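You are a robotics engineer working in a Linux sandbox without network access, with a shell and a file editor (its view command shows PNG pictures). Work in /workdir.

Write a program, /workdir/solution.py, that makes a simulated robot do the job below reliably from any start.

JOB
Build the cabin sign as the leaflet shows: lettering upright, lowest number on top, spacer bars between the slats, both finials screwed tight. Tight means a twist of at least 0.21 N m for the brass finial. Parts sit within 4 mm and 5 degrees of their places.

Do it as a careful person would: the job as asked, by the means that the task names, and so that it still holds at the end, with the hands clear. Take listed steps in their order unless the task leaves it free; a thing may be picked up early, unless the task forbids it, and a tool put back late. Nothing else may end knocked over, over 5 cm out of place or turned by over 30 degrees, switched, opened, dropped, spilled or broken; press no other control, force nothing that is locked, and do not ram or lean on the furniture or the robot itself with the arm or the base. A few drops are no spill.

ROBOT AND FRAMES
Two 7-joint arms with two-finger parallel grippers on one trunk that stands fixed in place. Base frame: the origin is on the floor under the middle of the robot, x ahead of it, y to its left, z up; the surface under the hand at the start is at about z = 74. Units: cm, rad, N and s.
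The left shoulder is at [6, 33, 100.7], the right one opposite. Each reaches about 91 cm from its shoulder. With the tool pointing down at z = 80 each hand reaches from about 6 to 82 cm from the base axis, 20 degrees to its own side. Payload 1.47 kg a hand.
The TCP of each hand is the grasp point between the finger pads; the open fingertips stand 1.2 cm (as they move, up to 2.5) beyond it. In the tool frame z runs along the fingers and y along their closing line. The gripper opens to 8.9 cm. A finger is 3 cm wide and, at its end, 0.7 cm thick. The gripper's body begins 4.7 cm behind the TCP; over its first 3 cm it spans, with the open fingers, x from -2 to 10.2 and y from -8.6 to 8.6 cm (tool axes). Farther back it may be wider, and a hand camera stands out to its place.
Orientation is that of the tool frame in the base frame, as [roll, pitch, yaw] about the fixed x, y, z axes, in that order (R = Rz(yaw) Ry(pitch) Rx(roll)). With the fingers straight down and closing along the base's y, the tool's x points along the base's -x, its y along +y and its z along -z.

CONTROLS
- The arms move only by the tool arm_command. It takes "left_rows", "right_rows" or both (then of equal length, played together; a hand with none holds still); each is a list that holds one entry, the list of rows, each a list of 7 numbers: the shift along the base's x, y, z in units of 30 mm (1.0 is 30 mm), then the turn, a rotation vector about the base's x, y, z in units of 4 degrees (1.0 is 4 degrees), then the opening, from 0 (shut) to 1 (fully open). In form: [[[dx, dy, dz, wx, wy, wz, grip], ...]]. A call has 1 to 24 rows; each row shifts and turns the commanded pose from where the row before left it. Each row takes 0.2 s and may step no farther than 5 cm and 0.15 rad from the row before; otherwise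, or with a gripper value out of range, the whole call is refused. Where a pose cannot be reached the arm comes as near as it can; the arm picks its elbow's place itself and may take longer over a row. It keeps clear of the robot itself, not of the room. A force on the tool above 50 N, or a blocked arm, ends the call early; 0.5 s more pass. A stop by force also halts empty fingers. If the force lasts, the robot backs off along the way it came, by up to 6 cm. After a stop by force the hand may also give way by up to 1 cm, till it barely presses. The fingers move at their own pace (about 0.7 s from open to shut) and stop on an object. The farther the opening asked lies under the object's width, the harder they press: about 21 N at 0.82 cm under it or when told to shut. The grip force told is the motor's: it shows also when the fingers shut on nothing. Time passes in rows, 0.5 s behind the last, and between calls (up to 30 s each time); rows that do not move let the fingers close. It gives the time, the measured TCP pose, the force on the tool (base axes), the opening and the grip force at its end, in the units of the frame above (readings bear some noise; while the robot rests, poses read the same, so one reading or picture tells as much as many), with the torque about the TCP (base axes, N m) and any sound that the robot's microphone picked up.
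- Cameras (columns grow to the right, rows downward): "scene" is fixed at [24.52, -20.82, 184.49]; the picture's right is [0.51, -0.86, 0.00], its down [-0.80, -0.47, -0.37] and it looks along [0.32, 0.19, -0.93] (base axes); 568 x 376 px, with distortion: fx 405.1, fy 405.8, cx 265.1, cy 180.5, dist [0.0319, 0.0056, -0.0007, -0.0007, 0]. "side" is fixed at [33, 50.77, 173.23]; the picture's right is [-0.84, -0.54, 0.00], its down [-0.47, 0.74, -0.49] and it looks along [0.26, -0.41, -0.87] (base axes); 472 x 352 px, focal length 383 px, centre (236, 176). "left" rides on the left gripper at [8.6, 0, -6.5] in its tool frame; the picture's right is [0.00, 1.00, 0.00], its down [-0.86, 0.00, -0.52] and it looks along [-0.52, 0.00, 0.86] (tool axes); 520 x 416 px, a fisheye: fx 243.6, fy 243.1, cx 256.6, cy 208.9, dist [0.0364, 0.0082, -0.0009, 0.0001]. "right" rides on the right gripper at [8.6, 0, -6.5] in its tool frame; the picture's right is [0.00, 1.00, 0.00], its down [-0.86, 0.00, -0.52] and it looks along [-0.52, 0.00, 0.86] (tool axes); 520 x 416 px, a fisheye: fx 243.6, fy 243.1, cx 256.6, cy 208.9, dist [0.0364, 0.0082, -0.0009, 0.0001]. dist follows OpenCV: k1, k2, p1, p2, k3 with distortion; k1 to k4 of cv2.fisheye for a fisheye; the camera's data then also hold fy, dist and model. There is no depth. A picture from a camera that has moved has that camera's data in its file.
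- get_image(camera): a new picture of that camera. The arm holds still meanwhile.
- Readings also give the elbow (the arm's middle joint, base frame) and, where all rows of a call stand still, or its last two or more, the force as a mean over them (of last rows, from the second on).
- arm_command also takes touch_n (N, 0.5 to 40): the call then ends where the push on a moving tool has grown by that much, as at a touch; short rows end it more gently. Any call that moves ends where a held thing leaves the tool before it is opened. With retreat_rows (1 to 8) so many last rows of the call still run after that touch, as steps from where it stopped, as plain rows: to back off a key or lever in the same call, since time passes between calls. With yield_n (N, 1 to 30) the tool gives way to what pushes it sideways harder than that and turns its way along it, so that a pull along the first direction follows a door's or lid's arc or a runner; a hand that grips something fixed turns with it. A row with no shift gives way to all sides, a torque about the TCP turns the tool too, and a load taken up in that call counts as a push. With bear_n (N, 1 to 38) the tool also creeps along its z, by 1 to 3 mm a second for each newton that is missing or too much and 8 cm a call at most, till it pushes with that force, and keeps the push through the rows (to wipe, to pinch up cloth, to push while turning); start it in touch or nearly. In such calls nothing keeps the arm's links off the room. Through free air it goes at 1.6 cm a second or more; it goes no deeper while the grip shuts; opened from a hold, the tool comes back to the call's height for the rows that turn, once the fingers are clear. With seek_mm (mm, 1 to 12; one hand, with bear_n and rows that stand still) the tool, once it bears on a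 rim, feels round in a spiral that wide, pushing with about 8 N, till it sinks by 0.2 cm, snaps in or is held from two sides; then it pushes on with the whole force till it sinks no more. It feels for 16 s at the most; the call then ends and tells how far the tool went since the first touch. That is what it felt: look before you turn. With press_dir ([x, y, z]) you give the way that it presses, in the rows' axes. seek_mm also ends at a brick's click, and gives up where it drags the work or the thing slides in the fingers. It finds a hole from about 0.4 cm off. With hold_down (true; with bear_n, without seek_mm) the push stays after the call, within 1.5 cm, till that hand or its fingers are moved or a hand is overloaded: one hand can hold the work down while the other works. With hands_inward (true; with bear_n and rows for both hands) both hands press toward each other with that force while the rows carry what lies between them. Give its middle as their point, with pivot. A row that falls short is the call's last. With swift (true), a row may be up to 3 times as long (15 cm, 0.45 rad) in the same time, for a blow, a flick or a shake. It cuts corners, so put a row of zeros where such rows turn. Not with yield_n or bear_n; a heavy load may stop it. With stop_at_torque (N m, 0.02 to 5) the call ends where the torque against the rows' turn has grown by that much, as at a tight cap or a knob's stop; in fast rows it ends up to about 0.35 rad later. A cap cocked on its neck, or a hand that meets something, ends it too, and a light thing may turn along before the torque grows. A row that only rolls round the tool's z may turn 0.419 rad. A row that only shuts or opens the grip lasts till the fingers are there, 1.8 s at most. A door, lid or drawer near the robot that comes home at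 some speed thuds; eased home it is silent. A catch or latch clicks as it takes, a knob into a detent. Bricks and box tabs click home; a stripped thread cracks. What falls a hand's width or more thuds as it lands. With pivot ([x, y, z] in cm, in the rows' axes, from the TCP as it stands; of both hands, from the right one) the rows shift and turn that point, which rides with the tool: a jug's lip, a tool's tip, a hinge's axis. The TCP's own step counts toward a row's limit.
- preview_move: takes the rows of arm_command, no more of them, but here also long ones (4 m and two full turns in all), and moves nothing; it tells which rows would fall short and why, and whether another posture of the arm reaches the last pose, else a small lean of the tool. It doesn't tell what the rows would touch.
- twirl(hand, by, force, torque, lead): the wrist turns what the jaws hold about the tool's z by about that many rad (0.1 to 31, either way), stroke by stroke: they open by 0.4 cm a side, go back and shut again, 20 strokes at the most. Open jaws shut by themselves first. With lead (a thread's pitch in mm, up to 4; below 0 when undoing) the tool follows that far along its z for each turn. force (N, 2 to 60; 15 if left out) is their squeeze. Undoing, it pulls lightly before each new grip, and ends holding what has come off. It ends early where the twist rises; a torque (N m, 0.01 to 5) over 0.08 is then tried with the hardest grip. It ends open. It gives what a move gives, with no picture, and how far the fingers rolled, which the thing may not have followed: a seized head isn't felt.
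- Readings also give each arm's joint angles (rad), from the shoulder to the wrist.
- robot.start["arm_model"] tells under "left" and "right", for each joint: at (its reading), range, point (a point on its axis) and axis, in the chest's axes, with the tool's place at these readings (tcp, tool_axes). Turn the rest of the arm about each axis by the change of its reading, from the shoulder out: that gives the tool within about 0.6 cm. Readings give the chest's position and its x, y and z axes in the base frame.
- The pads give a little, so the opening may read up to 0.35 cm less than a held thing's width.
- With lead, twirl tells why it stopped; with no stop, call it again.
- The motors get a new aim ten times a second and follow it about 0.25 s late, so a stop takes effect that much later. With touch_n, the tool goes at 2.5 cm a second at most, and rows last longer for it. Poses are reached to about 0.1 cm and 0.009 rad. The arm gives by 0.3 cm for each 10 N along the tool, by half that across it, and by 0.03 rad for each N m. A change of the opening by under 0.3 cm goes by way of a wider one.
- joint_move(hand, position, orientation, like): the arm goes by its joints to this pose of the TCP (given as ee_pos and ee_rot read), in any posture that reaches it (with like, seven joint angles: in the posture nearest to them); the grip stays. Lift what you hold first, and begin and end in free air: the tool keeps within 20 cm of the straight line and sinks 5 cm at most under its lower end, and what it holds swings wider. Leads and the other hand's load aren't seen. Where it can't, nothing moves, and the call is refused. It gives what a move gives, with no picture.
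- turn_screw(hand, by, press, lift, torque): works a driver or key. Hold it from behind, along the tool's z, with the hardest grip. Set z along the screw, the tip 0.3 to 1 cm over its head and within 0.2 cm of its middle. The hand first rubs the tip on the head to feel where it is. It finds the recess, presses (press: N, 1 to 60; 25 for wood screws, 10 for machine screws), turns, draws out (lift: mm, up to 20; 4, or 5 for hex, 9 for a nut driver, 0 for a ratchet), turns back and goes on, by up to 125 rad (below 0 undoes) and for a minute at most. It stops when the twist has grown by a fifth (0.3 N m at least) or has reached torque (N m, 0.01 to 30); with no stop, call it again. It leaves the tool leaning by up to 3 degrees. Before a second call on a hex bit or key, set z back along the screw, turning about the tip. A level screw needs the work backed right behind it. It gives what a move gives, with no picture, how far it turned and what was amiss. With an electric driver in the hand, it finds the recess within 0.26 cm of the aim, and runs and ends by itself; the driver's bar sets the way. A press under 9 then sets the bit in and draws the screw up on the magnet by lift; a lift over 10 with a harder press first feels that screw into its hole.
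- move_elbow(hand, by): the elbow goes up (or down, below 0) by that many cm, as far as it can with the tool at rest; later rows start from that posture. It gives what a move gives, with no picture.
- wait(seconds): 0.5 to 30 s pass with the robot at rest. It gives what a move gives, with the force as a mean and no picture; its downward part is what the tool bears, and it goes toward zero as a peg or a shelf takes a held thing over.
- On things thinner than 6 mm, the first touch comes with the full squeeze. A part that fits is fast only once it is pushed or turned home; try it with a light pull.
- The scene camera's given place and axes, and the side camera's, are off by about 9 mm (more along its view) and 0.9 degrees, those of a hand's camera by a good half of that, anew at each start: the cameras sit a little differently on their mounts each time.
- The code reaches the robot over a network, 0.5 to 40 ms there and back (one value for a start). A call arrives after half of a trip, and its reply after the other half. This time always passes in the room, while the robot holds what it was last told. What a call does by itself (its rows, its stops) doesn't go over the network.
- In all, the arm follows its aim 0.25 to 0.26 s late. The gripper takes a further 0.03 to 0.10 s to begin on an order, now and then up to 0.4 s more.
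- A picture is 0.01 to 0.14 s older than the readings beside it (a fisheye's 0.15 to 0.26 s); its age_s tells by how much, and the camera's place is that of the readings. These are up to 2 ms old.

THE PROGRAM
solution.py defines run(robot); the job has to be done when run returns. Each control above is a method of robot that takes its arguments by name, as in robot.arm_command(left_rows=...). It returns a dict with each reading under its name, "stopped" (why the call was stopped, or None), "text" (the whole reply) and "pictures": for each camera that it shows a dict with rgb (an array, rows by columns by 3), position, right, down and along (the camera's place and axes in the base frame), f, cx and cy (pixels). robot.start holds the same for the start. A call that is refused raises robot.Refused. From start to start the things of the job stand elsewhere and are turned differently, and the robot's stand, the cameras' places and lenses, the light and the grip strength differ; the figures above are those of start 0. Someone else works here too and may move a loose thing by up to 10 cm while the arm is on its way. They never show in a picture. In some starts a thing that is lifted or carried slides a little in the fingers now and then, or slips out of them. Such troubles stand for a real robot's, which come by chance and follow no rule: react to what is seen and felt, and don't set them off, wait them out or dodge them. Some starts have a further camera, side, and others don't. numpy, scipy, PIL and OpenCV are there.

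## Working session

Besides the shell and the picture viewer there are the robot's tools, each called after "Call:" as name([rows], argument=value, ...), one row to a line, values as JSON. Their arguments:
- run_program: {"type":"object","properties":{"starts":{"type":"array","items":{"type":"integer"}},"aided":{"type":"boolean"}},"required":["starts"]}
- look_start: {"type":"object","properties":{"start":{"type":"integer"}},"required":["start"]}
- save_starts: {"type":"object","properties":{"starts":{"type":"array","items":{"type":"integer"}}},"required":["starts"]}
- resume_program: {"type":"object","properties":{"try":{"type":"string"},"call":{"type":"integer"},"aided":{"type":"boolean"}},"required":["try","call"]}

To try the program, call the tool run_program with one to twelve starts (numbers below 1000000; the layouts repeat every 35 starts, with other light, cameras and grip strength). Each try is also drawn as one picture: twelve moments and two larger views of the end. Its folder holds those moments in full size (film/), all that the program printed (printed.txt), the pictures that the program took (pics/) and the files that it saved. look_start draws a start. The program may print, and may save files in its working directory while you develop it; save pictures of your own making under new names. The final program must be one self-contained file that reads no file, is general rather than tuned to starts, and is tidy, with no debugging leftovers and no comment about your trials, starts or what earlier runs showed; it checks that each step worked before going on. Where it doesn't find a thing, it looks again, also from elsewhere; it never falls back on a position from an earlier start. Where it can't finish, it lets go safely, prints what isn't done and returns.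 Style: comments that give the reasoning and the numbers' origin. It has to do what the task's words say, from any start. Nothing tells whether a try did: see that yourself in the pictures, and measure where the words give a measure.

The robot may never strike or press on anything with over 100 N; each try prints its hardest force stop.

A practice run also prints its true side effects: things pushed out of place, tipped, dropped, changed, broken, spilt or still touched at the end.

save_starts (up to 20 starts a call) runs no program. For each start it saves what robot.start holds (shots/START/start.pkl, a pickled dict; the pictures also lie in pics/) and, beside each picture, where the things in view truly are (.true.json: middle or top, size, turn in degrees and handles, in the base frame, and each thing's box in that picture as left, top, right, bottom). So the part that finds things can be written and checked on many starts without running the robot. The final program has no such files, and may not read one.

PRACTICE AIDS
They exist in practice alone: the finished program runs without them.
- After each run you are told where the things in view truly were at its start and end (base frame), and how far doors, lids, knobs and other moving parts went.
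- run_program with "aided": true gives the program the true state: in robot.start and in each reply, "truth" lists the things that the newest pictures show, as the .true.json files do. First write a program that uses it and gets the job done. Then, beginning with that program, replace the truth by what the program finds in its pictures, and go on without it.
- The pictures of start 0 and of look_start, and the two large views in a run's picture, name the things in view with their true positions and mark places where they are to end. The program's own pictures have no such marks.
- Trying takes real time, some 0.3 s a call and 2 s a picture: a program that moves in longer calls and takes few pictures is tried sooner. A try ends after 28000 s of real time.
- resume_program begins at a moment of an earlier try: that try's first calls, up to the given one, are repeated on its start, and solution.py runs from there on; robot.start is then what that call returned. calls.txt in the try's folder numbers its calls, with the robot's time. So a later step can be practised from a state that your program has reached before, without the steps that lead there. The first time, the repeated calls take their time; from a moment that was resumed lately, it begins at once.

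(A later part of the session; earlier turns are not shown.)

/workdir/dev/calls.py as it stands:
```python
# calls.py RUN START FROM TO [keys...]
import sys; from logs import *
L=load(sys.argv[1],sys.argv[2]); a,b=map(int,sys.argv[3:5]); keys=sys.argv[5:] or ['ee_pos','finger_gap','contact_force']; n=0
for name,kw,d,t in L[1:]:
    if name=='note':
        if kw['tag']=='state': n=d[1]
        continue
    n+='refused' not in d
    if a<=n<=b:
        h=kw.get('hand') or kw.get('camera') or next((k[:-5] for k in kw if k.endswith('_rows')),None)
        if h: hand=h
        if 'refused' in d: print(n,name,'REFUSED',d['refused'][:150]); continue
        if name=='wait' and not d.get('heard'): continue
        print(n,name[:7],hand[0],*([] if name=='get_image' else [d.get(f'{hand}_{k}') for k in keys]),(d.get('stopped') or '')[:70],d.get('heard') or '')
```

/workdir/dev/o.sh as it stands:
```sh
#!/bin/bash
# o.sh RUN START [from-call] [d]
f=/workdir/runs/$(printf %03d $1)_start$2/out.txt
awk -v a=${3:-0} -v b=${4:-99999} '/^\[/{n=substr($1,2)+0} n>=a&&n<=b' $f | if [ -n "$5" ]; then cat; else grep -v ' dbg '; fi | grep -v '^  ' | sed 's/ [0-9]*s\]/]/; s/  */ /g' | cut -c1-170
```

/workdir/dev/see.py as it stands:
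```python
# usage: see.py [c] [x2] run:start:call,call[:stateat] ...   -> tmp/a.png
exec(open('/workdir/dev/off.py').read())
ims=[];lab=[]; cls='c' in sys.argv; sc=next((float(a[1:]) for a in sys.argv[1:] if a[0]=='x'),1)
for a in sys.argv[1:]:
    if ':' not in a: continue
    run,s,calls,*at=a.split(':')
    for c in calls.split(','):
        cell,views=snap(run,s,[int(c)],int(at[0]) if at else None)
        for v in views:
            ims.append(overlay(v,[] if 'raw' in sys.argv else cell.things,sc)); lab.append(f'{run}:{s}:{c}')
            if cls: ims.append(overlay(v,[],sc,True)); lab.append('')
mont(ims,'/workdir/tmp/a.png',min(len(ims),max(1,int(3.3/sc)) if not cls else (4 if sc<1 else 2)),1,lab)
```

Call:
run_program(starts=[110,113,93,103,49,37,39,41,46,47,50,53])

```text
start 110: the program ran to its end; ended at 1255 s after 612 calls; force stops 0; side effects: none; picture: runs/027_start110/film.png
truly, at the start (base frame, cm): sign plinth middle [63.9, -1.7, 75.8], turned 3.0 degrees; grooved post middle [79.5, -23.4, 75.7], turned 175.0 degrees; grooved post middle [66.5, -38.2, 75.7], turned -74.0 degrees; blue name slat middle [56.4, -24.8, 76.6], turned 176.0 degrees; spacer bar middle [57.3, 45.5, 76.2], turned -180.0 degrees; red name slat middle [57.0, -15.6, 76.6], turned 176.0 degrees; spacer bar middle [57.3, 41.9, 76.2], turned -180.0 degrees; black name slat middle [56.0, -29.4, 76.6], turned 176.0 degrees; spacer bar middle [57.3, 38.3, 76.2], turned -180.0 degrees; green name slat middle [56.7, -20.2, 76.6], turned 176.0 degrees; top rail middle [60.8, 32.5, 76.2], turned -180.0 degrees; brass finial middle [73.8, 44.5, 76.9], turned 90.0 degrees; brass finial middle [73.8, 38.3, 76.9], turned 90.0 degrees; slat board middle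 [60.0, -22.7, 75.5], turned -94.0 degrees; spacer board middle [60.8, 38.3, 74.8], turned -90.0 degrees
truly, at the end (base frame, cm): sign plinth middle [56.5, 7.5, 75.8], turned 43.0 degrees; grooved post middle [66.0, 16.4, 86.7], turned -140.0 degrees; grooved post middle [47.0, -1.3, 86.7], turned 40.0 degrees; blue name slat middle [56.5, 7.6, 79.4], turned -137.0 degrees; spacer bar middle [56.5, 7.6, 91.4], turned -137.0 degrees; red name slat middle [56.6, 7.6, 84.2], turned -137.0 degrees; spacer bar middle [56.4, 7.5, 86.6], turned -137.0 degrees; black name slat middle [56.5, 7.6, 89.0], turned -137.0 degrees; spacer bar middle [56.6, 7.6, 81.8], turned -137.0 degrees; green name slat middle [56.5, 7.6, 93.8], turned -137.0 degrees; top rail middle [56.6, 7.5, 96.4], turned -137.0 degrees; brass finial middle [47.0, -1.3, 99.1], turned -98.0 degrees; brass finial middle [66.0, 16.4, 99.1], turned -80.0 degrees; green plaque middle [32.0, -65.0, 95.7], turned 180.0 degrees; lacquer spray can middle [-2.0, -62.0, 103.8], turned 180.0 degrees
[53] drawing the plinth 4 cm nearer
[76] drawing the plinth 8 cm nearer
[100] drawing the plinth 4 cm nearer
[121] drawing the plinth 8 cm nearer
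[536] the finial did not go in; trying again
[543] the finial did not go in; trying again
[564] the finial is tightened to 0.32 N m
[607] the finial is tightened to 0.33 N m
[610] the sign is built
[612] end; cpu 136 s, wall 1773 s

start 113: the program ran to its end; ended at 1355 s after 674 calls; force stops 0; side effects: none; picture: runs/027_start113/film.png
truly, at the start (base frame, cm): sign plinth middle [60.9, -10.5, 75.8], turned -1.0 degrees; grooved post middle [85.5, -25.8, 75.7], turned 12.0 degrees; grooved post middle [56.6, -23.4, 75.7], turned -99.0 degrees; blue name slat middle [57.3, -40.0, 76.6], turned -180.0 degrees; spacer bar middle [56.8, 31.7, 76.2], turned -179.0 degrees; red name slat middle [57.3, -30.8, 76.6], turned -180.0 degrees; spacer bar middle [56.9, 28.1, 76.2], turned -179.0 degrees; black name slat middle [57.3, -44.6, 76.6], turned -180.0 degrees; spacer bar middle [56.9, 24.5, 76.2], turned -179.0 degrees; green name slat middle [57.3, -35.4, 76.6], turned -180.0 degrees; top rail middle [60.5, 18.8, 76.2], turned -179.0 degrees; brass finial middle [73.3, 31.0, 76.9], turned 91.0 degrees; brass finial middle [73.4, 24.8, 76.9], turned 91.0 degrees; spacer board middle [60.4, 24.6, 74.8], turned -89.0 degrees; slat board middle [60.8, -37.7, 75.5], turned -90.0 degrees
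truly, at the end (base frame, cm): sign plinth middle [56.7, -5.3, 75.8], turned -47.0 degrees; grooved post middle [65.6, -14.7, 86.7], turned 130.0 degrees; grooved post middle [47.9, 4.2, 86.7], turned -50.0 degrees; blue name slat middle [56.7, -5.2, 79.4], turned -46.0 degrees; spacer bar middle [56.8, -5.3, 91.4], turned 134.0 degrees; red name slat middle [56.7, -5.2, 84.2], turned 134.0 degrees; spacer bar middle [56.7, -5.2, 86.6], turned 134.0 degrees; black name slat middle [56.7, -5.2, 89.0], turned 134.0 degrees; spacer bar middle [56.8, -5.3, 81.8], turned 134.0 degrees; green name slat middle [56.7, -5.2, 93.8], turned -46.0 degrees; top rail middle [56.7, -5.2, 96.4], turned 133.0 degrees; brass finial middle [65.6, -14.7, 99.1], turned 143.0 degrees; brass finial middle [47.9, 4.2, 99.1], turned 128.0 degrees; green plaque middle [32.1, -80.0, 95.7], turned -180.0 degrees; lacquer spray can middle [-2.0, -77.0, 103.8], turned -180.0 degrees
truly, parts that move: lacquer spray button slides from 0 (shut) to 3 (open) mm: -0 at the start, -0 to -0 on the way, -0 at the end
[53] drawing the plinth 15 cm nearer
[75] drawing the plinth 7 cm nearer
[157] the right hand did not get hold of the post
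[328] the slat 16 has slipped out of the fingers
[600] the finial is tightened to 0.33 N m
[626] the finial has been moved to a free spot
[666] the finial is tightened to 0.33 N m
[669] the sign is built
[671] end; cpu 181 s, wall 2044 s

start 93: the program ran to its end; ended at 1235 s after 611 calls; force stops 0; side effects: none; picture: runs/027_start93/film.png
truly, at the start (base frame, cm): sign plinth middle [51.5, 9.3, 75.8], turned 20.0 degrees; grooved post middle [60.5, -35.8, 76.1], turned 111.0 degrees; grooved post middle [71.5, -0.4, 75.7], turned -41.0 degrees; blue name slat middle [46.3, -24.0, 76.6], turned 178.0 degrees; spacer bar middle [44.3, 47.2, 76.2], turned -6.0 degrees; red name slat middle [46.6, -14.8, 76.6], turned 178.0 degrees; spacer bar middle [47.6, 43.2, 76.2], turned -180.0 degrees; black name slat middle [41.0, -33.8, 74.6], turned 179.0 degrees; spacer bar middle [47.6, 39.6, 76.2], turned -180.0 degrees; green name slat middle [46.4, -19.4, 76.6], turned 178.0 degrees; top rail middle [51.2, 33.8, 76.2], turned -180.0 degrees; brass finial middle [64.1, 45.9, 76.9], turned 90.0 degrees; brass finial middle [64.1, 39.7, 76.9], turned 90.0 degrees; slat board middle [49.9, -21.8, 75.5], turned -92.0 degrees; spacer board middle [51.1, 39.6, 74.8], turned -90.0 degrees; cabin sign leaflet middle [80.8, 38.8, 87.3], turned -90.0 degrees
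truly, at the end (base frame, cm): sign plinth middle [51.5, 9.3, 75.8], turned 20.0 degrees; grooved post middle [63.7, 13.7, 86.7], turned -163.0 degrees; grooved post middle [39.2, 4.9, 86.7], turned 16.0 degrees; blue name slat middle [51.5, 9.3, 79.4], turned -160.0 degrees; spacer bar middle [51.6, 9.3, 91.4], turned 20.0 degrees; red name slat middle [51.4, 9.3, 84.2], turned -160.0 degrees; spacer bar middle [51.5, 9.3, 86.6], turned -160.0 degrees; black name slat middle [51.6, 9.3, 89.0], turned -160.0 degrees; spacer bar middle [51.5, 9.3, 81.8], turned -160.0 degrees; green name slat middle [51.6, 9.3, 93.8], turned -160.0 degrees; top rail middle [51.5, 9.2, 96.4], turned -160.0 degrees; brass finial middle [39.2, 4.9, 99.1], turned 69.0 degrees; brass finial middle [63.7, 13.7, 99.1], turned -117.0 degrees; green plaque middle [22.0, -65.0, 95.7], turned 180.0 degrees
[144] there is no room to draw the slat 18 out
[244] the slat 16 has slipped out of the fingers
[334] the spacer did not go in; trying again
[359] the slat 14 has been drawn out
[563] the finial is tightened to 0.33 N m
[606] the finial is tightened to 0.33 N m
[609] the sign is built
[611] end; cpu 161 s, wall 1757 s

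start 103: the program ran to its end; ended at 1281 s after 642 calls; force stops 0; side effects: none; picture: runs/027_start103/film.png
truly, at the start (base frame, cm): sign plinth middle [67.5, 14.7, 75.8], turned 68.0 degrees; grooved post middle [81.6, -26.9, 75.7], turned -27.0 degrees; grooved post middle [52.0, -5.3, 76.1], turned 79.0 degrees; blue name slat middle [57.3, -20.0, 76.6], turned 180.0 degrees; spacer bar middle [53.8, 53.4, 75.5], turned 171.0 degrees; red name slat middle [57.3, -10.8, 76.6], turned 180.0 degrees; spacer bar middle [57.3, 46.9, 76.2], turned -180.0 degrees; black name slat middle [60.8, -30.3, 76.4], turned -39.0 degrees; spacer bar middle [57.3, 43.3, 76.2], turned -180.0 degrees; green name slat middle [57.3, -15.4, 76.6], turned 180.0 degrees; top rail middle [60.8, 37.5, 76.2], turned -180.0 degrees; brass finial middle [75.5, 51.3, 76.9], turned 23.0 degrees; brass finial middle [73.8, 43.3, 76.9], turned 90.0 degrees; spacer board middle [60.8, 43.3, 74.8], turned -90.0 degrees; slat board middle [60.8, -17.7, 75.5], turned -90.0 degrees
truly, at the end (base frame, cm): sign plinth middle [64.1, 15.3, 75.8], turned 71.0 degrees; grooved post middle [68.2, 27.6, 86.7], turned -111.0 degrees; grooved post middle [60.0, 3.0, 86.7], turned 68.0 degrees; blue name slat middle [64.1, 15.4, 79.4], turned 72.0 degrees; spacer bar middle [64.1, 15.3, 91.4], turned 72.0 degrees; red name slat middle [64.1, 15.3, 84.2], turned -108.0 degrees; spacer bar middle [64.1, 15.2, 86.6], turned 72.0 degrees; black name slat middle [64.1, 15.3, 89.0], turned 72.0 degrees; spacer bar middle [64.1, 15.3, 81.8], turned 72.0 degrees; green name slat middle [64.1, 15.2, 93.8], turned -108.0 degrees; top rail middle [64.0, 15.3, 96.4], turned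 71.0 degrees; brass finial middle [68.2, 27.5, 99.1], turned 37.0 degrees; brass finial middle [60.0, 3.0, 99.1], turned -112.0 degrees; green plaque middle [32.0, -60.0, 95.7], turned 180.0 degrees; lacquer spray can middle [-2.0, -57.0, 103.8], turned 180.0 degrees
truly, parts that move: lacquer spray button slides from 0 (shut) to 3 (open) mm: -0 at the start, -0 to -0 on the way, -0 at the end
[46] drawing the plinth 4 cm nearer
[67] drawing the plinth 3 cm nearer
[122] the post did not go in; trying again
[344] the spacer did not go in; trying again
[568] the finial is tightened to 0.33 N m
[592] the finial has been moved to a free spot
[634] the finial is tightened to 0.33 N m
[637] the sign is built
[641] end; cpu 152 s, wall 1823 s

start 49: the program ran to its end; ended at 1418 s after 678 calls; force stops 0; side effects: none; picture: runs/027_start49/film.png
truly, at the start (base frame, cm): sign plinth middle [69.8, 11.3, 75.8], turned -4.0 degrees; grooved post middle [76.3, -9.1, 75.7], turned -127.0 degrees; grooved post middle [77.3, 0.1, 75.7], turned -117.0 degrees; blue name slat middle [52.3, -20.0, 76.6], turned 180.0 degrees; spacer bar middle [52.0, 51.3, 76.2], turned 177.0 degrees; red name slat middle [52.3, -10.8, 76.6], turned 180.0 degrees; spacer bar middle [51.8, 47.7, 76.2], turned 177.0 degrees; black name slat middle [52.3, -24.6, 76.6], turned 180.0 degrees; spacer bar middle [51.7, 44.1, 76.2], turned 177.0 degrees; green name slat middle [52.3, -15.4, 76.6], turned 180.0 degrees; top rail middle [54.8, 38.1, 76.2], turned 177.0 degrees; brass finial middle [68.5, 49.4, 76.9], turned 87.0 degrees; brass finial middle [68.1, 43.2, 76.9], turned 87.0 degrees; spacer board middle [55.1, 43.9, 74.8], turned -93.0 degrees; slat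 board middle [55.8, -17.7, 75.5], turned -90.0 degrees
truly, at the end (base frame, cm): sign plinth middle [53.5, 15.0, 75.8], turned 8.0 degrees; grooved post middle [66.3, 16.9, 86.7], turned -175.0 degrees; grooved post middle [40.6, 13.1, 86.7], turned 5.0 degrees; blue name slat middle [53.4, 15.0, 79.4], turned -171.0 degrees; spacer bar middle [53.5, 15.1, 91.4], turned -171.0 degrees; red name slat middle [53.4, 15.0, 84.2], turned -171.0 degrees; spacer bar middle [53.4, 15.0, 86.6], turned -171.0 degrees; black name slat middle [53.4, 15.0, 89.0], turned -171.0 degrees; spacer bar middle [53.5, 15.0, 81.8], turned -171.0 degrees; green name slat middle [53.5, 15.1, 93.8], turned -171.0 degrees; top rail middle [53.4, 15.0, 96.4], turned -171.0 degrees; brass finial middle [40.6, 13.1, 99.1], turned -112.0 degrees; brass finial middle [66.3, 16.9, 99.1], turned -38.0 degrees; green plaque middle [27.0, -60.0, 95.7], turned 180.0 degrees; lacquer spray can middle [-7.0, -57.0, 103.8], turned 180.0 degrees
truly, parts that move: lacquer spray button slides from 0 (shut) to 3 (open) mm: -0 at the start, -0 to -0 on the way, -0 at the end
[49] drawing the plinth 15 cm nearer
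[74] drawing the plinth 3 cm nearer
[95] drawing the plinth 6 cm nearer
[471] the finial has slipped out of the fingers
[531] the finial is tightened to 0.33 N m
[557] the finial has been moved to a free spot
[567] the finial has slipped out of the fingers
[569] stopped in row 1 (left hand): the held thing left the tool; the commanded pose is now the measured one
[612] the finial has been moved to a free spot
[632] the finial has been moved to a free spot
[672] the finial is tightened to 0.33 N m
[675] the sign is built
[678] end; cpu 217 s, wall 2006 s

start 37: the program ran to its end; ended at 1294 s after 656 calls; force stops 0; side effects: none; picture: runs/027_start37/film.png
truly, at the start (base frame, cm): sign plinth middle [50.8, 5.5, 75.8], turned 33.0 degrees; grooved post middle [46.8, -43.1, 75.7], turned 95.0 degrees; grooved post middle [70.6, -4.2, 75.7], turned 61.0 degrees; blue name slat middle [46.6, -28.4, 76.6], turned 180.0 degrees; spacer bar middle [47.6, 40.8, 76.2], turned -177.0 degrees; red name slat middle [46.6, -19.2, 76.6], turned 180.0 degrees; spacer bar middle [47.8, 37.2, 76.2], turned -177.0 degrees; black name slat middle [46.6, -33.0, 76.6], turned 180.0 degrees; spacer bar middle [48.0, 33.6, 76.2], turned -177.0 degrees; green name slat middle [46.6, -23.8, 76.6], turned 180.0 degrees; top rail middle [51.8, 28.0, 76.2], turned -177.0 degrees; brass finial middle [65.3, 42.0, 76.9], turned -143.0 degrees; brass finial middle [65.7, 33.9, 76.9], turned 26.0 degrees; slat board middle [50.1, -26.1, 75.5], turned -90.0 degrees; spacer board middle [51.5, 33.8, 74.8], turned -87.0 degrees
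truly, at the end (base frame, cm): sign plinth middle [50.8, 5.5, 75.8], turned 33.0 degrees; grooved post middle [40.0, -1.6, 86.7], turned 31.0 degrees; grooved post middle [61.7, 12.6, 86.7], turned -150.0 degrees; blue name slat middle [50.9, 5.6, 79.4], turned -146.0 degrees; spacer bar middle [50.9, 5.5, 91.4], turned -146.0 degrees; red name slat middle [50.9, 5.5, 84.2], turned 34.0 degrees; spacer bar middle [50.9, 5.5, 86.6], turned -146.0 degrees; black name slat middle [50.9, 5.5, 89.0], turned -146.0 degrees; spacer bar middle [50.9, 5.5, 81.8], turned 34.0 degrees; green name slat middle [50.9, 5.5, 93.8], turned -146.0 degrees; top rail middle [50.9, 5.5, 96.4], turned -146.0 degrees; brass finial middle [40.0, -1.6, 99.1], turned -146.0 degrees; brass finial middle [61.7, 12.6, 99.1], turned -162.0 degrees; green plaque middle [22.0, -70.0, 95.7], turned 180.0 degrees
[421] the finial has slipped out of the fingers
[469] the finial did not go in; trying again
[476] the finial did not go in; trying again
[483] the finial did not go in; trying again
[492] the finial did not go in; trying again
[499] the finial did not go in; trying again
[506] the finial did not go in; trying again
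[513] the finial did not go in; trying again
[520] the finial did not go in; trying again
[529] the finial did not go in; trying again
[536] the finial did not go in; trying again
[543] the finial did not go in; trying again
[550] the finial did not go in; trying again
[566] the finial did not go in; trying again
[589] the finial is tightened to 0.33 N m
[613] the finial has been moved to a free spot
[650] the finial is tightened to 0.33 N m
[653] the sign is built
[656] end; cpu 159 s, wall 2030 s

start 39: the program ran to its end; ended at 1005 s after 606 calls; force stops 0; side effects: none; picture: runs/027_start39/film.png
truly, at the start (base frame, cm): sign plinth middle [57.3, -6.2, 75.8], turned -173.0 degrees; grooved post middle [32.3, -12.9, 76.2], turned -110.0 degrees; grooved post middle [63.3, -26.7, 75.7], turned 9.0 degrees; blue name slat middle [35.0, -27.6, 76.6], turned 177.0 degrees; spacer bar middle [38.3, 41.1, 76.2], turned -180.0 degrees; red name slat middle [35.4, -18.4, 76.6], turned 177.0 degrees; spacer bar middle [38.3, 37.5, 76.2], turned -180.0 degrees; black name slat middle [34.8, -32.2, 76.6], turned 177.0 degrees; spacer bar middle [38.3, 33.9, 76.2], turned -180.0 degrees; green name slat middle [35.2, -23.0, 76.6], turned 177.0 degrees; top rail middle [41.8, 28.1, 76.2], turned -180.0 degrees; brass finial middle [54.5, 41.4, 76.9], turned -46.0 degrees; brass finial middle [54.8, 33.9, 76.9], turned 90.0 degrees; slat board middle [38.6, -25.4, 75.5], turned -93.0 degrees; spacer board middle [41.8, 33.9, 74.8], turned -90.0 degrees; cabin sign leaflet middle [71.7, 32.8, 87.3], turned -85.0 degrees
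truly, at the end (base frame, cm): sign plinth middle [43.2, -2.1, 75.8], turned 168.0 degrees; grooved post middle [30.5, 0.6, 86.7], turned -12.0 degrees; grooved post middle [55.9, -4.8, 86.7], turned 168.0 degrees; blue name slat middle [43.2, -2.1, 79.4], turned 168.0 degrees; spacer bar middle [38.3, 41.1, 76.2], turned -180.0 degrees; red name slat middle [43.2, -2.1, 84.2], turned 168.0 degrees; spacer bar middle [43.3, -2.1, 86.6], turned 168.0 degrees; black name slat middle [37.8, 15.1, 75.8], turned -6.0 degrees; spacer bar middle [43.3, -2.1, 81.8], turned 168.0 degrees; green name slat middle [35.2, -23.0, 76.6], turned 177.0 degrees; top rail middle [41.8, 28.1, 76.2], turned -180.0 degrees; brass finial middle [54.5, 41.4, 76.9], turned -46.0 degrees; brass finial middle [54.8, 33.9, 76.9], turned 90.0 degrees; spacer board middle [41.8, 33.9, 74.8], turned -90.0 degrees
[56] drawing the plinth 17 cm nearer
[312] there is no room to draw the slat 14 out
[357] the slat 14 has been moved to a free spot
[358] there is no room to draw the slat 14 out
[381] there is no room to draw the slat 14 out
[403] there is no room to draw the slat 14 out
[425] there is no room to draw the slat 14 out
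[447] there is no room to draw the slat 14 out
[469] there is no room to draw the slat 14 out
[491] there is no room to draw the slat 14 out
[513] there is no room to draw the slat 14 out
[535] there is no room to draw the slat 14 out
[535] CRASH RuntimeError('dev cap')
[535] end; cpu 304 s, wall 1489 s

start 41: the program ran to its end; ended at 1144 s after 838 calls; force stops 0; side effects: cabin rail is still touched; picture: runs/027_start41/film.png
truly, at the start (base frame, cm): sign plinth middle [63.4, 8.1, 75.8], turned 73.0 degrees; grooved post middle [42.5, -4.9, 85.3], turned -86.0 degrees; grooved post middle [79.3, -25.0, 75.7], turned -165.0 degrees; blue name slat middle [52.3, -25.0, 76.6], turned -180.0 degrees; spacer bar middle [52.3, 45.5, 76.2], turned -180.0 degrees; red name slat middle [52.3, -15.8, 76.6], turned -180.0 degrees; spacer bar middle [52.3, 41.9, 76.2], turned -180.0 degrees; black name slat middle [52.3, -29.6, 76.6], turned -180.0 degrees; spacer bar middle [52.3, 38.3, 76.2], turned -180.0 degrees; green name slat middle [52.3, -20.4, 76.6], turned -180.0 degrees; top rail middle [42.3, 16.6, 75.5], turned -102.0 degrees; brass finial middle [68.1, 45.4, 76.9], turned 73.0 degrees; brass finial middle [68.8, 38.3, 76.9], turned 90.0 degrees; slat board middle [55.8, -22.7, 75.5], turned -90.0 degrees; spacer board middle [55.8, 38.3, 74.8], turned -90.0 degrees
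truly, at the end (base frame, cm): sign plinth middle [59.5, 5.6, 75.8], turned 61.0 degrees; grooved post middle [53.0, -5.8, 86.7], turned 61.0 degrees; grooved post middle [65.8, 16.9, 86.7], turned -119.0 degrees; blue name slat middle [59.3, 5.5, 79.4], turned -119.0 degrees; spacer bar middle [59.4, 5.5, 91.4], turned -119.0 degrees; red name slat middle [59.4, 5.5, 84.2], turned -119.0 degrees; spacer bar middle [59.4, 5.5, 86.6], turned 61.0 degrees; black name slat middle [59.4, 5.5, 89.0], turned -119.0 degrees; spacer bar middle [59.3, 5.4, 81.8], turned 61.0 degrees; green name slat middle [59.4, 5.6, 93.8], turned 61.0 degrees; top rail middle [59.4, 5.5, 99.9], turned -120.0 degrees; brass finial middle [68.1, 45.4, 76.9], turned 73.0 degrees; brass finial middle [68.8, 38.3, 76.9], turned 90.0 degrees; slat board middle [55.8, -22.7, 75.5], turned -90.0 degrees; spacer board middle [55.8, 38.3, 74.8], turned -90.0 degrees
truly, parts that move: lacquer spray button slides from 0 (shut) to 3 (open) mm: -0 at the start, -0 to -0 on the way, -0 at the end
[47] drawing the plinth 5 cm nearer
[68] drawing the plinth 3 cm nearer
[254] the spacer did not go in; trying again
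[263] the spacer did not go in; trying again
[343] the post is not where it was
[516] the rail did not go in; trying again
[525] the rail did not go in; trying again
[534] the rail did not go in; trying again
[535] the rail has shifted in the fingers
[563] the rail did not go in; trying again
[572] the rail did not go in; trying again
[581] the rail did not go in; trying again
[592] the rail did not go in; trying again
[593] the rail has shifted in the fingers
[622] the rail did not go in; trying again
[631] the rail did not go in; trying again
[632] the rail has shifted in the fingers
[660] the rail did not go in; trying again
[669] the rail did not go in; trying again
[678] the rail did not go in; trying again
[679] the rail has shifted in the fingers
[707] the rail did not go in; trying again
[716] the rail did not go in; trying again
[720] the rail has shifted in the fingers
[740] the post is not where it was
[759] the post is not where it was
[787] the rail did not go in; trying again
[796] the rail did not go in; trying again
[797] the rail has shifted in the fingers
[828] the rail did not go in; trying again
[837] the rail did not go in; trying again
[838] the rail has shifted in the fingers
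[838] CRASH RuntimeError('dev cap')
[838] end; cpu 168 s, wall 1888 s

start 46: the program ran to its end; ended at 1234 s after 635 calls; force stops 0; side effects: none; picture: runs/027_start46/film.png
truly, at the start (base frame, cm): sign plinth middle [65.2, 4.2, 75.8], turned -92.0 degrees; grooved post middle [54.3, -7.6, 75.7], turned 3.0 degrees; grooved post middle [79.2, -18.6, 75.7], turned 4.0 degrees; blue name slat middle [57.3, -30.0, 76.6], turned -180.0 degrees; spacer bar middle [58.4, 41.6, 76.2], turned 178.0 degrees; red name slat middle [57.3, -20.8, 76.6], turned -180.0 degrees; spacer bar middle [58.3, 38.0, 76.2], turned 178.0 degrees; black name slat middle [63.3, -40.7, 75.8], turned 5.0 degrees; spacer bar middle [58.1, 34.4, 76.2], turned 178.0 degrees; green name slat middle [57.3, -25.4, 76.6], turned -180.0 degrees; top rail middle [61.4, 28.4, 76.2], turned 178.0 degrees; brass finial middle [76.4, 41.2, 76.9], turned -151.0 degrees; brass finial middle [74.6, 33.7, 76.9], turned 88.0 degrees; slat board middle [60.8, -27.7, 75.5], turned -90.0 degrees; spacer board middle [61.6, 34.2, 74.8], turned -92.0 degrees
truly, at the end (base frame, cm): sign plinth middle [58.1, 3.4, 75.8], turned -118.0 degrees; grooved post middle [52.1, -8.1, 86.7], turned 60.0 degrees; grooved post middle [64.1, 14.9, 86.7], turned -121.0 degrees; blue name slat middle [58.1, 3.4, 79.4], turned -117.0 degrees; spacer bar middle [58.1, 3.4, 91.4], turned -117.0 degrees; red name slat middle [58.1, 3.4, 84.2], turned -117.0 degrees; spacer bar middle [58.0, 3.3, 86.6], turned -117.0 degrees; black name slat middle [58.1, 3.4, 89.0], turned 63.0 degrees; spacer bar middle [58.1, 3.4, 81.8], turned -117.0 degrees; green name slat middle [58.0, 3.3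, 93.8], turned -117.0 degrees; top rail middle [58.1, 3.4, 96.4], turned 63.0 degrees; brass finial middle [64.1, 14.9, 99.1], turned -111.0 degrees; brass finial middle [52.1, -8.1, 99.1], turned 124.0 degrees; green plaque middle [32.1, -70.0, 95.7], turned -180.0 degrees
[46] drawing the plinth 3 cm nearer
[86] the post has been moved to a free spot
[86] drawing the plinth 12 cm nearer
[103] drawing the plinth 4 cm nearer
[125] drawing the plinth 17 cm nearer
[172] the post did not go in; trying again
[514] the rail did not go in; trying again
[523] the rail did not go in; trying again
[589] the finial is tightened to 0.33 N m
[629] the finial is tightened to 0.33 N m
[632] the sign is built
[635] end; cpu 150 s, wall 1775 s

start 47: the program ran to its end; ended at 1321 s after 696 calls; force stops 0; side effects: none; picture: runs/027_start47/film.png
truly, at the start (base frame, cm): sign plinth middle [67.2, 7.4, 75.8], turned 82.0 degrees; grooved post middle [80.6, 8.9, 75.7], turned 28.0 degrees; grooved post middle [66.2, -34.4, 76.2], turned 81.0 degrees; blue name slat middle [57.4, -24.6, 76.6], turned -178.0 degrees; spacer bar middle [58.3, 45.1, 76.2], turned 179.0 degrees; red name slat middle [57.0, -15.4, 76.6], turned -178.0 degrees; spacer bar middle [58.3, 41.5, 76.2], turned 179.0 degrees; black name slat middle [57.6, -29.2, 76.6], turned -178.0 degrees; spacer bar middle [58.3, 37.9, 76.2], turned 179.0 degrees; green name slat middle [57.2, -20.0, 76.6], turned -178.0 degrees; top rail middle [61.7, 54.8, 74.6], turned 167.0 degrees; brass finial middle [74.8, 44.0, 76.9], turned 89.0 degrees; brass finial middle [74.8, 37.8, 76.9], turned 89.0 degrees; slat board middle [60.8, -22.1, 75.5], turned -88.0 degrees; spacer board middle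 [61.8, 37.9, 74.8], turned -91.0 degrees
truly, at the end (base frame, cm): sign plinth middle [62.0, 9.1, 75.8], turned 71.0 degrees; grooved post middle [66.3, 21.4, 86.7], turned -112.0 degrees; grooved post middle [57.8, -3.2, 86.7], turned 68.0 degrees; blue name slat middle [62.0, 9.2, 79.4], turned -109.0 degrees; spacer bar middle [62.0, 9.1, 91.4], turned -109.0 degrees; red name slat middle [62.0, 9.2, 84.2], turned 71.0 degrees; spacer bar middle [62.0, 9.0, 86.6], turned 71.0 degrees; black name slat middle [62.0, 9.0, 89.0], turned -109.0 degrees; spacer bar middle [62.0, 9.1, 81.8], turned 71.0 degrees; green name slat middle [62.0, 9.0, 93.8], turned 71.0 degrees; top rail middle [62.0, 9.0, 96.4], turned 71.0 degrees; brass finial middle [66.3, 21.4, 99.1], turned -52.0 degrees; brass finial middle [57.8, -3.1, 99.1], turned -81.0 degrees; green plaque middle [32.0, -65.0, 95.7], turned 180.0 degrees; lacquer spray can middle [-2.0, -62.0, 103.8], turned 180.0 degrees
truly, parts that move: lacquer spray button slides from 0 (shut) to 3 (open) mm: -0 at the start, -0 to -0 on the way, -0 at the end
[50] drawing the plinth 3 cm nearer
[71] drawing the plinth 8 cm nearer
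[165] the post has been moved to a free spot
[287] the post did not go in; trying again
[403] the slat 16 did not go in; trying again
[627] the finial did not go in; trying again
[648] the finial is tightened to 0.33 N m
[688] the finial is tightened to 0.32 N m
[691] the sign is built
[694] end; cpu 154 s, wall 1860 s

start 50: the program ran to its end; ended at 1640 s after 890 calls; force stops 0; side effects: none; picture: runs/027_start50/film.png
truly, at the start (base frame, cm): sign plinth middle [57.2, -0.3, 75.8], turned -92.0 degrees; grooved post middle [77.5, -38.6, 76.1], turned -38.0 degrees; grooved post middle [75.1, -18.5, 75.7], turned -159.0 degrees; blue name slat middle [52.3, -35.0, 76.6], turned -180.0 degrees; spacer bar middle [52.3, 35.5, 76.2], turned -180.0 degrees; red name slat middle [52.3, -25.8, 76.6], turned -180.0 degrees; spacer bar middle [52.3, 31.9, 76.2], turned -180.0 degrees; black name slat middle [51.1, -45.1, 75.8], turned -177.0 degrees; spacer bar middle [52.3, 28.3, 76.2], turned -180.0 degrees; green name slat middle [52.3, -30.4, 76.6], turned -180.0 degrees; top rail middle [43.8, 9.5, 75.6], turned -97.0 degrees; brass finial middle [68.8, 34.5, 76.9], turned 90.0 degrees; brass finial middle [68.8, 28.3, 76.9], turned 90.0 degrees; spacer board middle [55.8, 28.3, 74.8], turned -90.0 degrees; slat board middle [55.8, -32.7, 75.5], turned -90.0 degrees
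truly, at the end (base frame, cm): sign plinth middle [57.2, -0.3, 75.8], turned -92.0 degrees; grooved post middle [57.6, 12.6, 86.7], turned -95.0 degrees; grooved post middle [56.8, -13.3, 86.7], turned 85.0 degrees; blue name slat middle [57.2, -0.5, 79.4], turned -92.0 degrees; spacer bar middle [57.2, -0.4, 91.4], turned 88.0 degrees; red name slat middle [57.2, -0.3, 84.2], turned -91.0 degrees; spacer bar middle [57.2, -0.3, 86.6], turned 89.0 degrees; black name slat middle [57.2, -0.3, 89.0], turned -92.0 degrees; spacer bar middle [57.2, -0.4, 81.8], turned 89.0 degrees; green name slat middle [57.2, -0.3, 93.8], turned -92.0 degrees; top rail middle [57.3, -0.5, 96.4], turned -92.0 degrees; brass finial middle [56.8, -13.3, 99.1], turned -128.0 degrees; brass finial middle [57.6, 12.6, 99.1], turned -82.0 degrees; green plaque middle [27.1, -75.0, 95.7], turned -180.0 degrees
truly, parts that move: lacquer spray button slides from 0 (shut) to 3 (open) mm: -0 at the start, -0 to -0 on the way, -0 at the end
[66] the post has slipped out of the fingers
[69] stopped in row 1 (right hand): the held thing left the tool; the commanded pose is now the measured one
[126] the post did not go in; trying again
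[135] the post did not go in; trying again
[207] the post did not go in; trying again
[389] the spacer sticks on its way down
[445] the spacer sticks on its way down
[483] the post is not where it was
[723] the finial did not go in; trying again
[743] the finial is tightened to 0.33 N m
[759] the finial has slipped out of the fingers
[761] stopped in row 1 (left hand): the held thing left the tool; the commanded pose is now the measured one
[792] the finial has slipped out of the fingers
[838] the finial has been moved to a free spot
[878] the finial is tightened to 0.33 N m
[881] the sign is built
[883] end; cpu 255 s, wall 2448 s

start 53: the program ran to its end; ended at 1219 s after 630 calls; force stops 0; side effects: none; picture: runs/027_start53/film.png
truly, at the start (base frame, cm): sign plinth middle [48.4, 3.7, 75.8], turned -1.0 degrees; grooved post middle [27.5, -12.2, 75.7], turned 61.0 degrees; grooved post middle [58.0, -33.0, 76.1], turned 180.0 degrees; blue name slat middle [36.6, -30.1, 76.6], turned -180.0 degrees; spacer bar middle [39.1, 41.8, 76.2], turned 175.0 degrees; red name slat middle [36.6, -20.9, 76.6], turned -180.0 degrees; spacer bar middle [34.5, 38.2, 76.2], turned -5.0 degrees; black name slat middle [36.6, -34.7, 76.6], turned -180.0 degrees; spacer bar middle [38.5, 34.6, 76.2], turned 175.0 degrees; green name slat middle [36.6, -25.5, 76.6], turned -180.0 degrees; top rail middle [41.5, 28.5, 76.2], turned 175.0 degrees; brass finial middle [57.0, 38.0, 76.9], turned -72.0 degrees; brass finial middle [55.0, 33.2, 76.9], turned 85.0 degrees; slat board middle [40.0, -27.8, 75.5], turned -90.0 degrees; spacer board middle [42.0, 34.3, 74.8], turned -95.0 degrees; cabin sign leaflet middle [71.4, 35.6, 87.3], turned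 -88.0 degrees
truly, at the end (base frame, cm): sign plinth middle [48.4, 3.7, 75.8], turned -1.0 degrees; grooved post middle [61.4, 3.6, 86.7], turned 176.0 degrees; grooved post middle [35.4, 3.9, 86.7], turned -4.0 degrees; blue name slat middle [48.3, 3.7, 79.4], turned 180.0 degrees; spacer bar middle [48.4, 3.7, 91.4], turned 180.0 degrees; red name slat middle [48.4, 3.8, 84.2], turned 179.0 degrees; spacer bar middle [48.5, 3.7, 81.8], turned 0.0 degrees; black name slat middle [48.4, 3.8, 89.0], turned 180.0 degrees; spacer bar middle [48.4, 3.8, 86.6], turned 180.0 degrees; green name slat middle [48.5, 3.8, 93.8], turned 180.0 degrees; top rail middle [48.5, 3.7, 96.4], turned 179.0 degrees; brass finial middle [35.4, 3.9, 99.1], turned -90.0 degrees; brass finial middle [61.4, 3.6, 99.1], turned 140.0 degrees; green plaque middle [12.1, -70.0, 95.7], turned -180.0 degrees; spacer board middle [42.0, 34.3, 74.8], turned -95.0 degrees; slat board middle [40.0, -27.8, 75.5], turned -90.0 degrees
[95] the post is not where it was
[114] the right hand did not get hold of the post
[213] the slat 18 did not go in; trying again
[489] the left hand did not get hold of the finial
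[522] the finial has slipped out of the fingers
[583] the finial is tightened to 0.33 N m
[625] the finial is tightened to 0.33 N m
[628] the sign is built
[630] end; cpu 155 s, wall 1787 s
```

```bash
cd /workdir && dev/o.sh 27 41 440 640
```

```text
[440] seat [-0.7 0.6 0.8] [-0.02 0.02 -0.04] [ 0.12 -0.07 0.03]
[445] built True [ 0.01 -0.06 -0.05] [0. 0.01 0.09]
[445] == checkpoint green
[463] off [-0.01 -0.01 4.46] [-0. -0.02 4.52] turn [-0.03 -0.14 0.03] hold [ 0.16 -0.02 2.13] mouths [65.16 15.92] [53.62 -4.71]
[467] off [ 0.06 -0.04 0.73] [-0.06 0.02 0.77] turn [-0.02 -0.1 -0.31] hold [ 0.16 -0.01 2.1 ] mouths [65.16 15.9 ] [53.59 -4.86]
[468] at 0.3 [-0.03 0.03 0.17] [ 0.07 -0.02 0.23]
[469] entered [ 0.06 0.19 -0.86] [ 0.12 0.16 -0.8 ] [ 0. 0.2 -0.4] [-0.01 0.02 -0.02]
[472] off [-0.01 0.12 -0.79] [ 0.03 0.1 -0.83] turn [-0. 0.1 0.12] hold [ 0.19 -0. 2.12] mouths [65.15 15.87] [53.67 -4.79]
[474] seat [-0.1 0.5 2. ] [-0.07 0.03 -0.05] [-0.01 0.12 0.05]
[479] built True [-0.06 -0.04 -0.06] [0. 0.07 0.36]
[479] == checkpoint rail
[507] off [0.01 0.3 2.15] [0.01 0.31 2.2 ] turn [-0.23 -0.1 -0.01] hold [0.21 0.02 2.27] mouths [65.76 16.96] [53.1 -5.71]
[511] off [-0.1 0.02 0.66] [-0.11 0.02 0.62] turn [ 0.24 0.07 -0. ] hold [0.16 0.02 2.26] mouths [65.81 16.94] [53.1 -5.72]
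[512] at 0.3 [0.07 0.08 0.32] [0.08 0.08 0.46]
[513] entered [-0.02 0.04 -0.69] [-0.02 0.03 -0.49] [0.4 0.2 2. ] [-0.2 0.12 -0.02]
[516] off [-0.07 0.05 -1.19] [ 0.08 -0. 0.04] turn [-0.09 -2.7 0.34] hold [0.11 0.03 2.25] mouths [65.84 16.94] [53. -5.81]
[516] the rail did not go in; trying again
[520] off [ 0.05 -0.03 0.63] [-0.07 0.04 0.74] turn [-0.04 -0.23 -0.31] hold [0.12 0.02 2.24] mouths [65.78 16.95] [53.09 -5.73]
[521] at 0.3 [-0.12 -0. 0.18] [-0.03 -0.05 0.31]
[522] entered [ 0.01 -0.03 -0.66] [ 0.01 -0.03 -0.46] [0.7 0.3 1.2] [-0.23 0.13 -0.02]
[525] off [-0.03 -0.01 -1.07] [ 0. -0. 0.02] turn [-0.1 -2.41 0.06] hold [0.15 0.03 2.22] mouths [65.84 16.94] [53.11 -5.72]
[525] the rail did not go in; trying again
[529] off [ 0.15 -0.12 0.74] [ 0.12 -0.1 0.74] turn [-0.08 -0. -0.08] hold [0.1 0.03 2.21] mouths [65.72 16.98] [53.09 -5.71]
[530] at 0.3 [0.06 0.15 0.12] [0.04 0.16 0.1 ]
[531] entered [-0.06 0.19 -0.91] [-0.08 0.21 -0.7 ] [ 0.9 -0.3 1. ] [-0.26 0.12 0.03]
[534] off [-0.17 0.12 -1.73] [-0.06 0.13 0.03] turn [ 0.04 -3.87 0.22] hold [0.1 0.02 2.22] mouths [65.79 17.02] [53.02 -5.72]
[534] the rail did not go in; trying again
[535] the rail has shifted in the fingers
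[548] review plinth [59.51 5.65 75.79] True lost
[548] == checkpoint rail
[554] off [-0.06 0.03 2.35] [-0.03 0.02 2.35] turn [-0.03 0. 0.07] hold [0.08 0.03 2.12] mouths [65.83 16.98] [53.13 -5.81]
[558] off [0.1 0.04 0.51] [ 0.17 -0. 0.5 ] turn [-0.01 0.02 0.19] hold [0.11 0.03 2.18] mouths [65.87 16.96] [53.15 -5.8 ]
[559] at 0.3 [-0.01 -0.03 0.34] [ 0.05 -0.06 0.32]
[560] entered [-0.08 -0.05 -0.78] [ 0. -0.1 -0.58] [0. 0.6 1.5] [-0.25 0.17 0.04]
[563] off [-0.06 -0.11 -1.31] [ 0.02 -0.11 -0.02] turn [ 0.03 -2.84 0.16] hold [0.08 0.04 2.15] mouths [65.82 16.97] [53.09 -5.84]
[563] the rail did not go in; trying again
[567] off [-0.01 -0.01 0.53] [-0.1 0.04 0.67] turn [-0.13 -0.31 -0.23] hold [0.08 0.02 2.16] mouths [65.9 16.96] [53.14 -5.81]
[568] at 0.3 [-0. -0.04 0.26] [ 0.09 -0.09 0.21]
[569] entered [-0.07 -0.07 -0.82] [ 0.04 -0.13 -0.62] [ 0.7 -0.3 1.1] [-0.2 0.13 0.02]
[572] off [-0.07 -0.16 -1.38] [ 0.09 -0.2 -0.01] turn [-0.12 -3. 0.33] hold [0.05 0.03 2.13] mouths [65.82 16.96] [53.08 -5.78]
[572] the rail did not go in; trying again
[576] off [ 0.02 -0. 0.55] [-0.1 0.06 0.65] turn [-0.04 -0.22 -0.3 ] hold [0.05 0.02 2.13] mouths [65.88 16.95] [53.15 -5.8 ]
[577] at 0.3 [-0.07 0.07 0.26] [0.03 0.01 0.21]
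[578] entered [-0.04 0.1 -0.08] [-0.01 0.08 -0.05] [ 0.3 -0.6 -0.1] [-0.08 0.09 0. ]
[581] off [0.01 0.23 0.06] [ 0.11 0.17 -0.03] turn [-0.17 0.19 0.26] hold [0.1 0.03 2.11] mouths [65.87 16.95] [53.08 -5.87]
[581] the rail did not go in; trying again
[587] off [ 0.04 -0.03 0.61] [-0.02 0.01 0.73] turn [ 0.14 -0.27 -0.15] hold [0.1 0.03 2.07] mouths [65.79 16.96] [53.05 -5.75]
[588] at 0.3 [ 0.01 -0.15 0.32] [-0.07 -0.11 0.42]
[589] entered [ 0.1 -0.13 -0.72] [ 0.04 -0.1 -0.51] [0.7 0.4 0.2] [-0.2 0.09 0.01]
[592] off [ 0.03 -0.07 -1.37] [ 0.07 -0.05 0.02] turn [ 0.07 -3.04 0.05] hold [0.1 0.03 2.14] mouths [65.9 16.92] [53.04 -5.76]
[592] the rail did not go in; trying again
[593] the rail has shifted in the fingers
[606] review plinth [59.46 5.63 75.79] True lost
[606] == checkpoint rail
[613] off [ 0.05 -0.02 2.39] [-0.03 0.03 2.19] turn [-0.02 0.45 -0.21] hold [0.19 0.03 2.07] mouths [65.8 16.98] [53.1 -5.72]
[617] off [-0.08 -0.07 0.49] [-0.14 -0.03 0.77] turn [-0.03 -0.62 -0.15] hold [0.12 0.04 2.08] mouths [65.87 16.98] [53.12 -5.74]
[618] at 0.3 [ 0.03 -0.05 0.38] [ 0.14 -0.11 0.26]
[619] entered [-0.03 -0.12 -0.69] [ 0.1 -0.19 -0.62] [0.8 0.3 1. ] [-0.19 0.09 0.09]
[622] off [ 0.03 0.01 -1.5 ] [ 0.1 0.01 -0.02] turn [ 0.12 -3.24 0.13] hold [0.11 0.01 2.11] mouths [65.84 16.94] [53.03 -5.92]
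[622] the rail did not go in; trying again
[626] off [-0.12 -0.08 0.4 ] [-0.04 -0.12 0.74] turn [-0.08 -0.74 0.19] hold [0.12 0.03 2.1 ] mouths [65.88 17. ] [53.11 -5.75]
[627] at 0.3 [ 0.1 -0.09 0.28] [-0.04 -0.01 0.28]
[628] entered [-0. -0.24 -0.75] [-0.14 -0.16 -0.67] [0.3 1.1 0.4] [-0.22 0.16 -0.01]
[631] off [ 0.02 -0.15 -1.48] [-0.13 -0.01 0.05] turn [-0.16 -3.36 -0.43] hold [0.14 0.03 2.11] mouths [65.87 16.88] [53.09 -5.87]
[631] the rail did not go in; trying again
[632] the rail has shifted in the fingers
```

View /workdir/runs/027_start41/film.png

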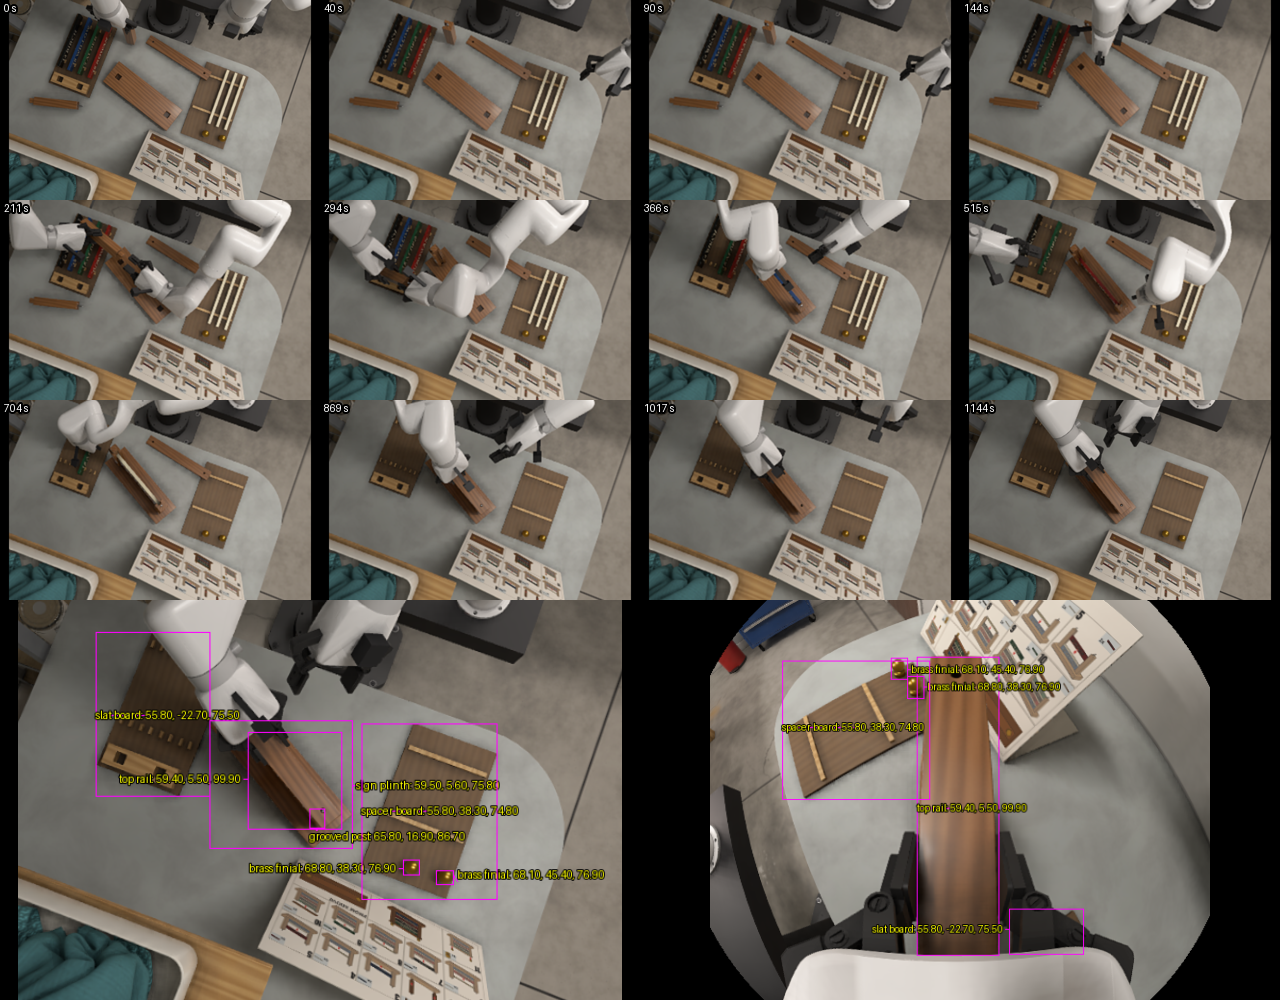

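```bash
cd /workdir/dev && python calls.py 27 41 505 526 | cut -c1-200; sed -n 1,40p zoom.py; export OMP_NUM_THREADS=1; python see.py 27:41:510,511,515,516
```

```text
505 get_ima l  
507 get_ima r  
508 arm_com r [59.36, 5.11, 102.94] 4.23 [0.2, -0.4, -1.4]  
509 arm_com r [59.2, 5.48, 101.45] 4.23 [-0.4, 0.5, -0.2]  
510 get_ima l  
511 get_ima r  
512 arm_com r [59.4, 5.55, 101.2] 4.23 [0.1, 0.0, -1.5]  
513 arm_com r [59.31, 5.51, 100.22] 4.23 [0.4, 0.2, 2.0]  
514 get_ima l  
516 get_ima r  
517 arm_com r [59.36, 5.54, 101.75] 4.23 [-0.4, -0.4, -0.4]  
518 arm_com r [59.29, 5.42, 101.49] 4.23 [0.6, 0.3, -1.1]  
519 get_ima l  
520 get_ima r  
521 arm_com r [59.22, 5.39, 101.05] 4.23 [0.5, -0.5, -0.8]  
522 arm_com r [59.31, 5.39, 100.25] 4.23 [0.7, 0.3, 1.2]  
523 get_ima l  
525 get_ima r  
526 arm_com r [59.24, 5.28, 101.82] 4.23 [-0.4, -0.3, -1.4]  
# usage: zoom.py [raw] [w=40] run:start:call[:stateat]@x,y,z ... crops around a base-frame point
exec(open('/workdir/dev/off.py').read())
ims=[];lab=[]; w=next((int(a[2:]) for a in sys.argv if a[:2]=='w='),40); sc=max(1,round(240/w))
for a in sys.argv[1:]:
    if ':' not in a: continue
    a,p=a.split('@'); p=np.array(eval(p),float); run,s,calls,*at=a.split(':')
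    for c in calls.split(','):
        cell,views=snap(run,s,[int(c)],int(at[0]) if at else None); v=views[0]
        u=np.round(v.project(p)).astype(int); crop=v.image[max(u[1]-w,0):u[1]+w,max(u[0]-w,0):u[0]+w]
        v.image=255*(v.image/np.percentile(crop,99.5))**.7
        ims.append(overlay(v,[] if 'raw' in sys.argv else cell.things,sc).crop(tuple(np.r_[u-w,u+w]*sc))); lab.append(f'{run}:{s}:{c}')
mont(ims,'/workdir/tmp/a.png',min(len(ims),3 if len(ims)!=4 else 2),1,lab)
```

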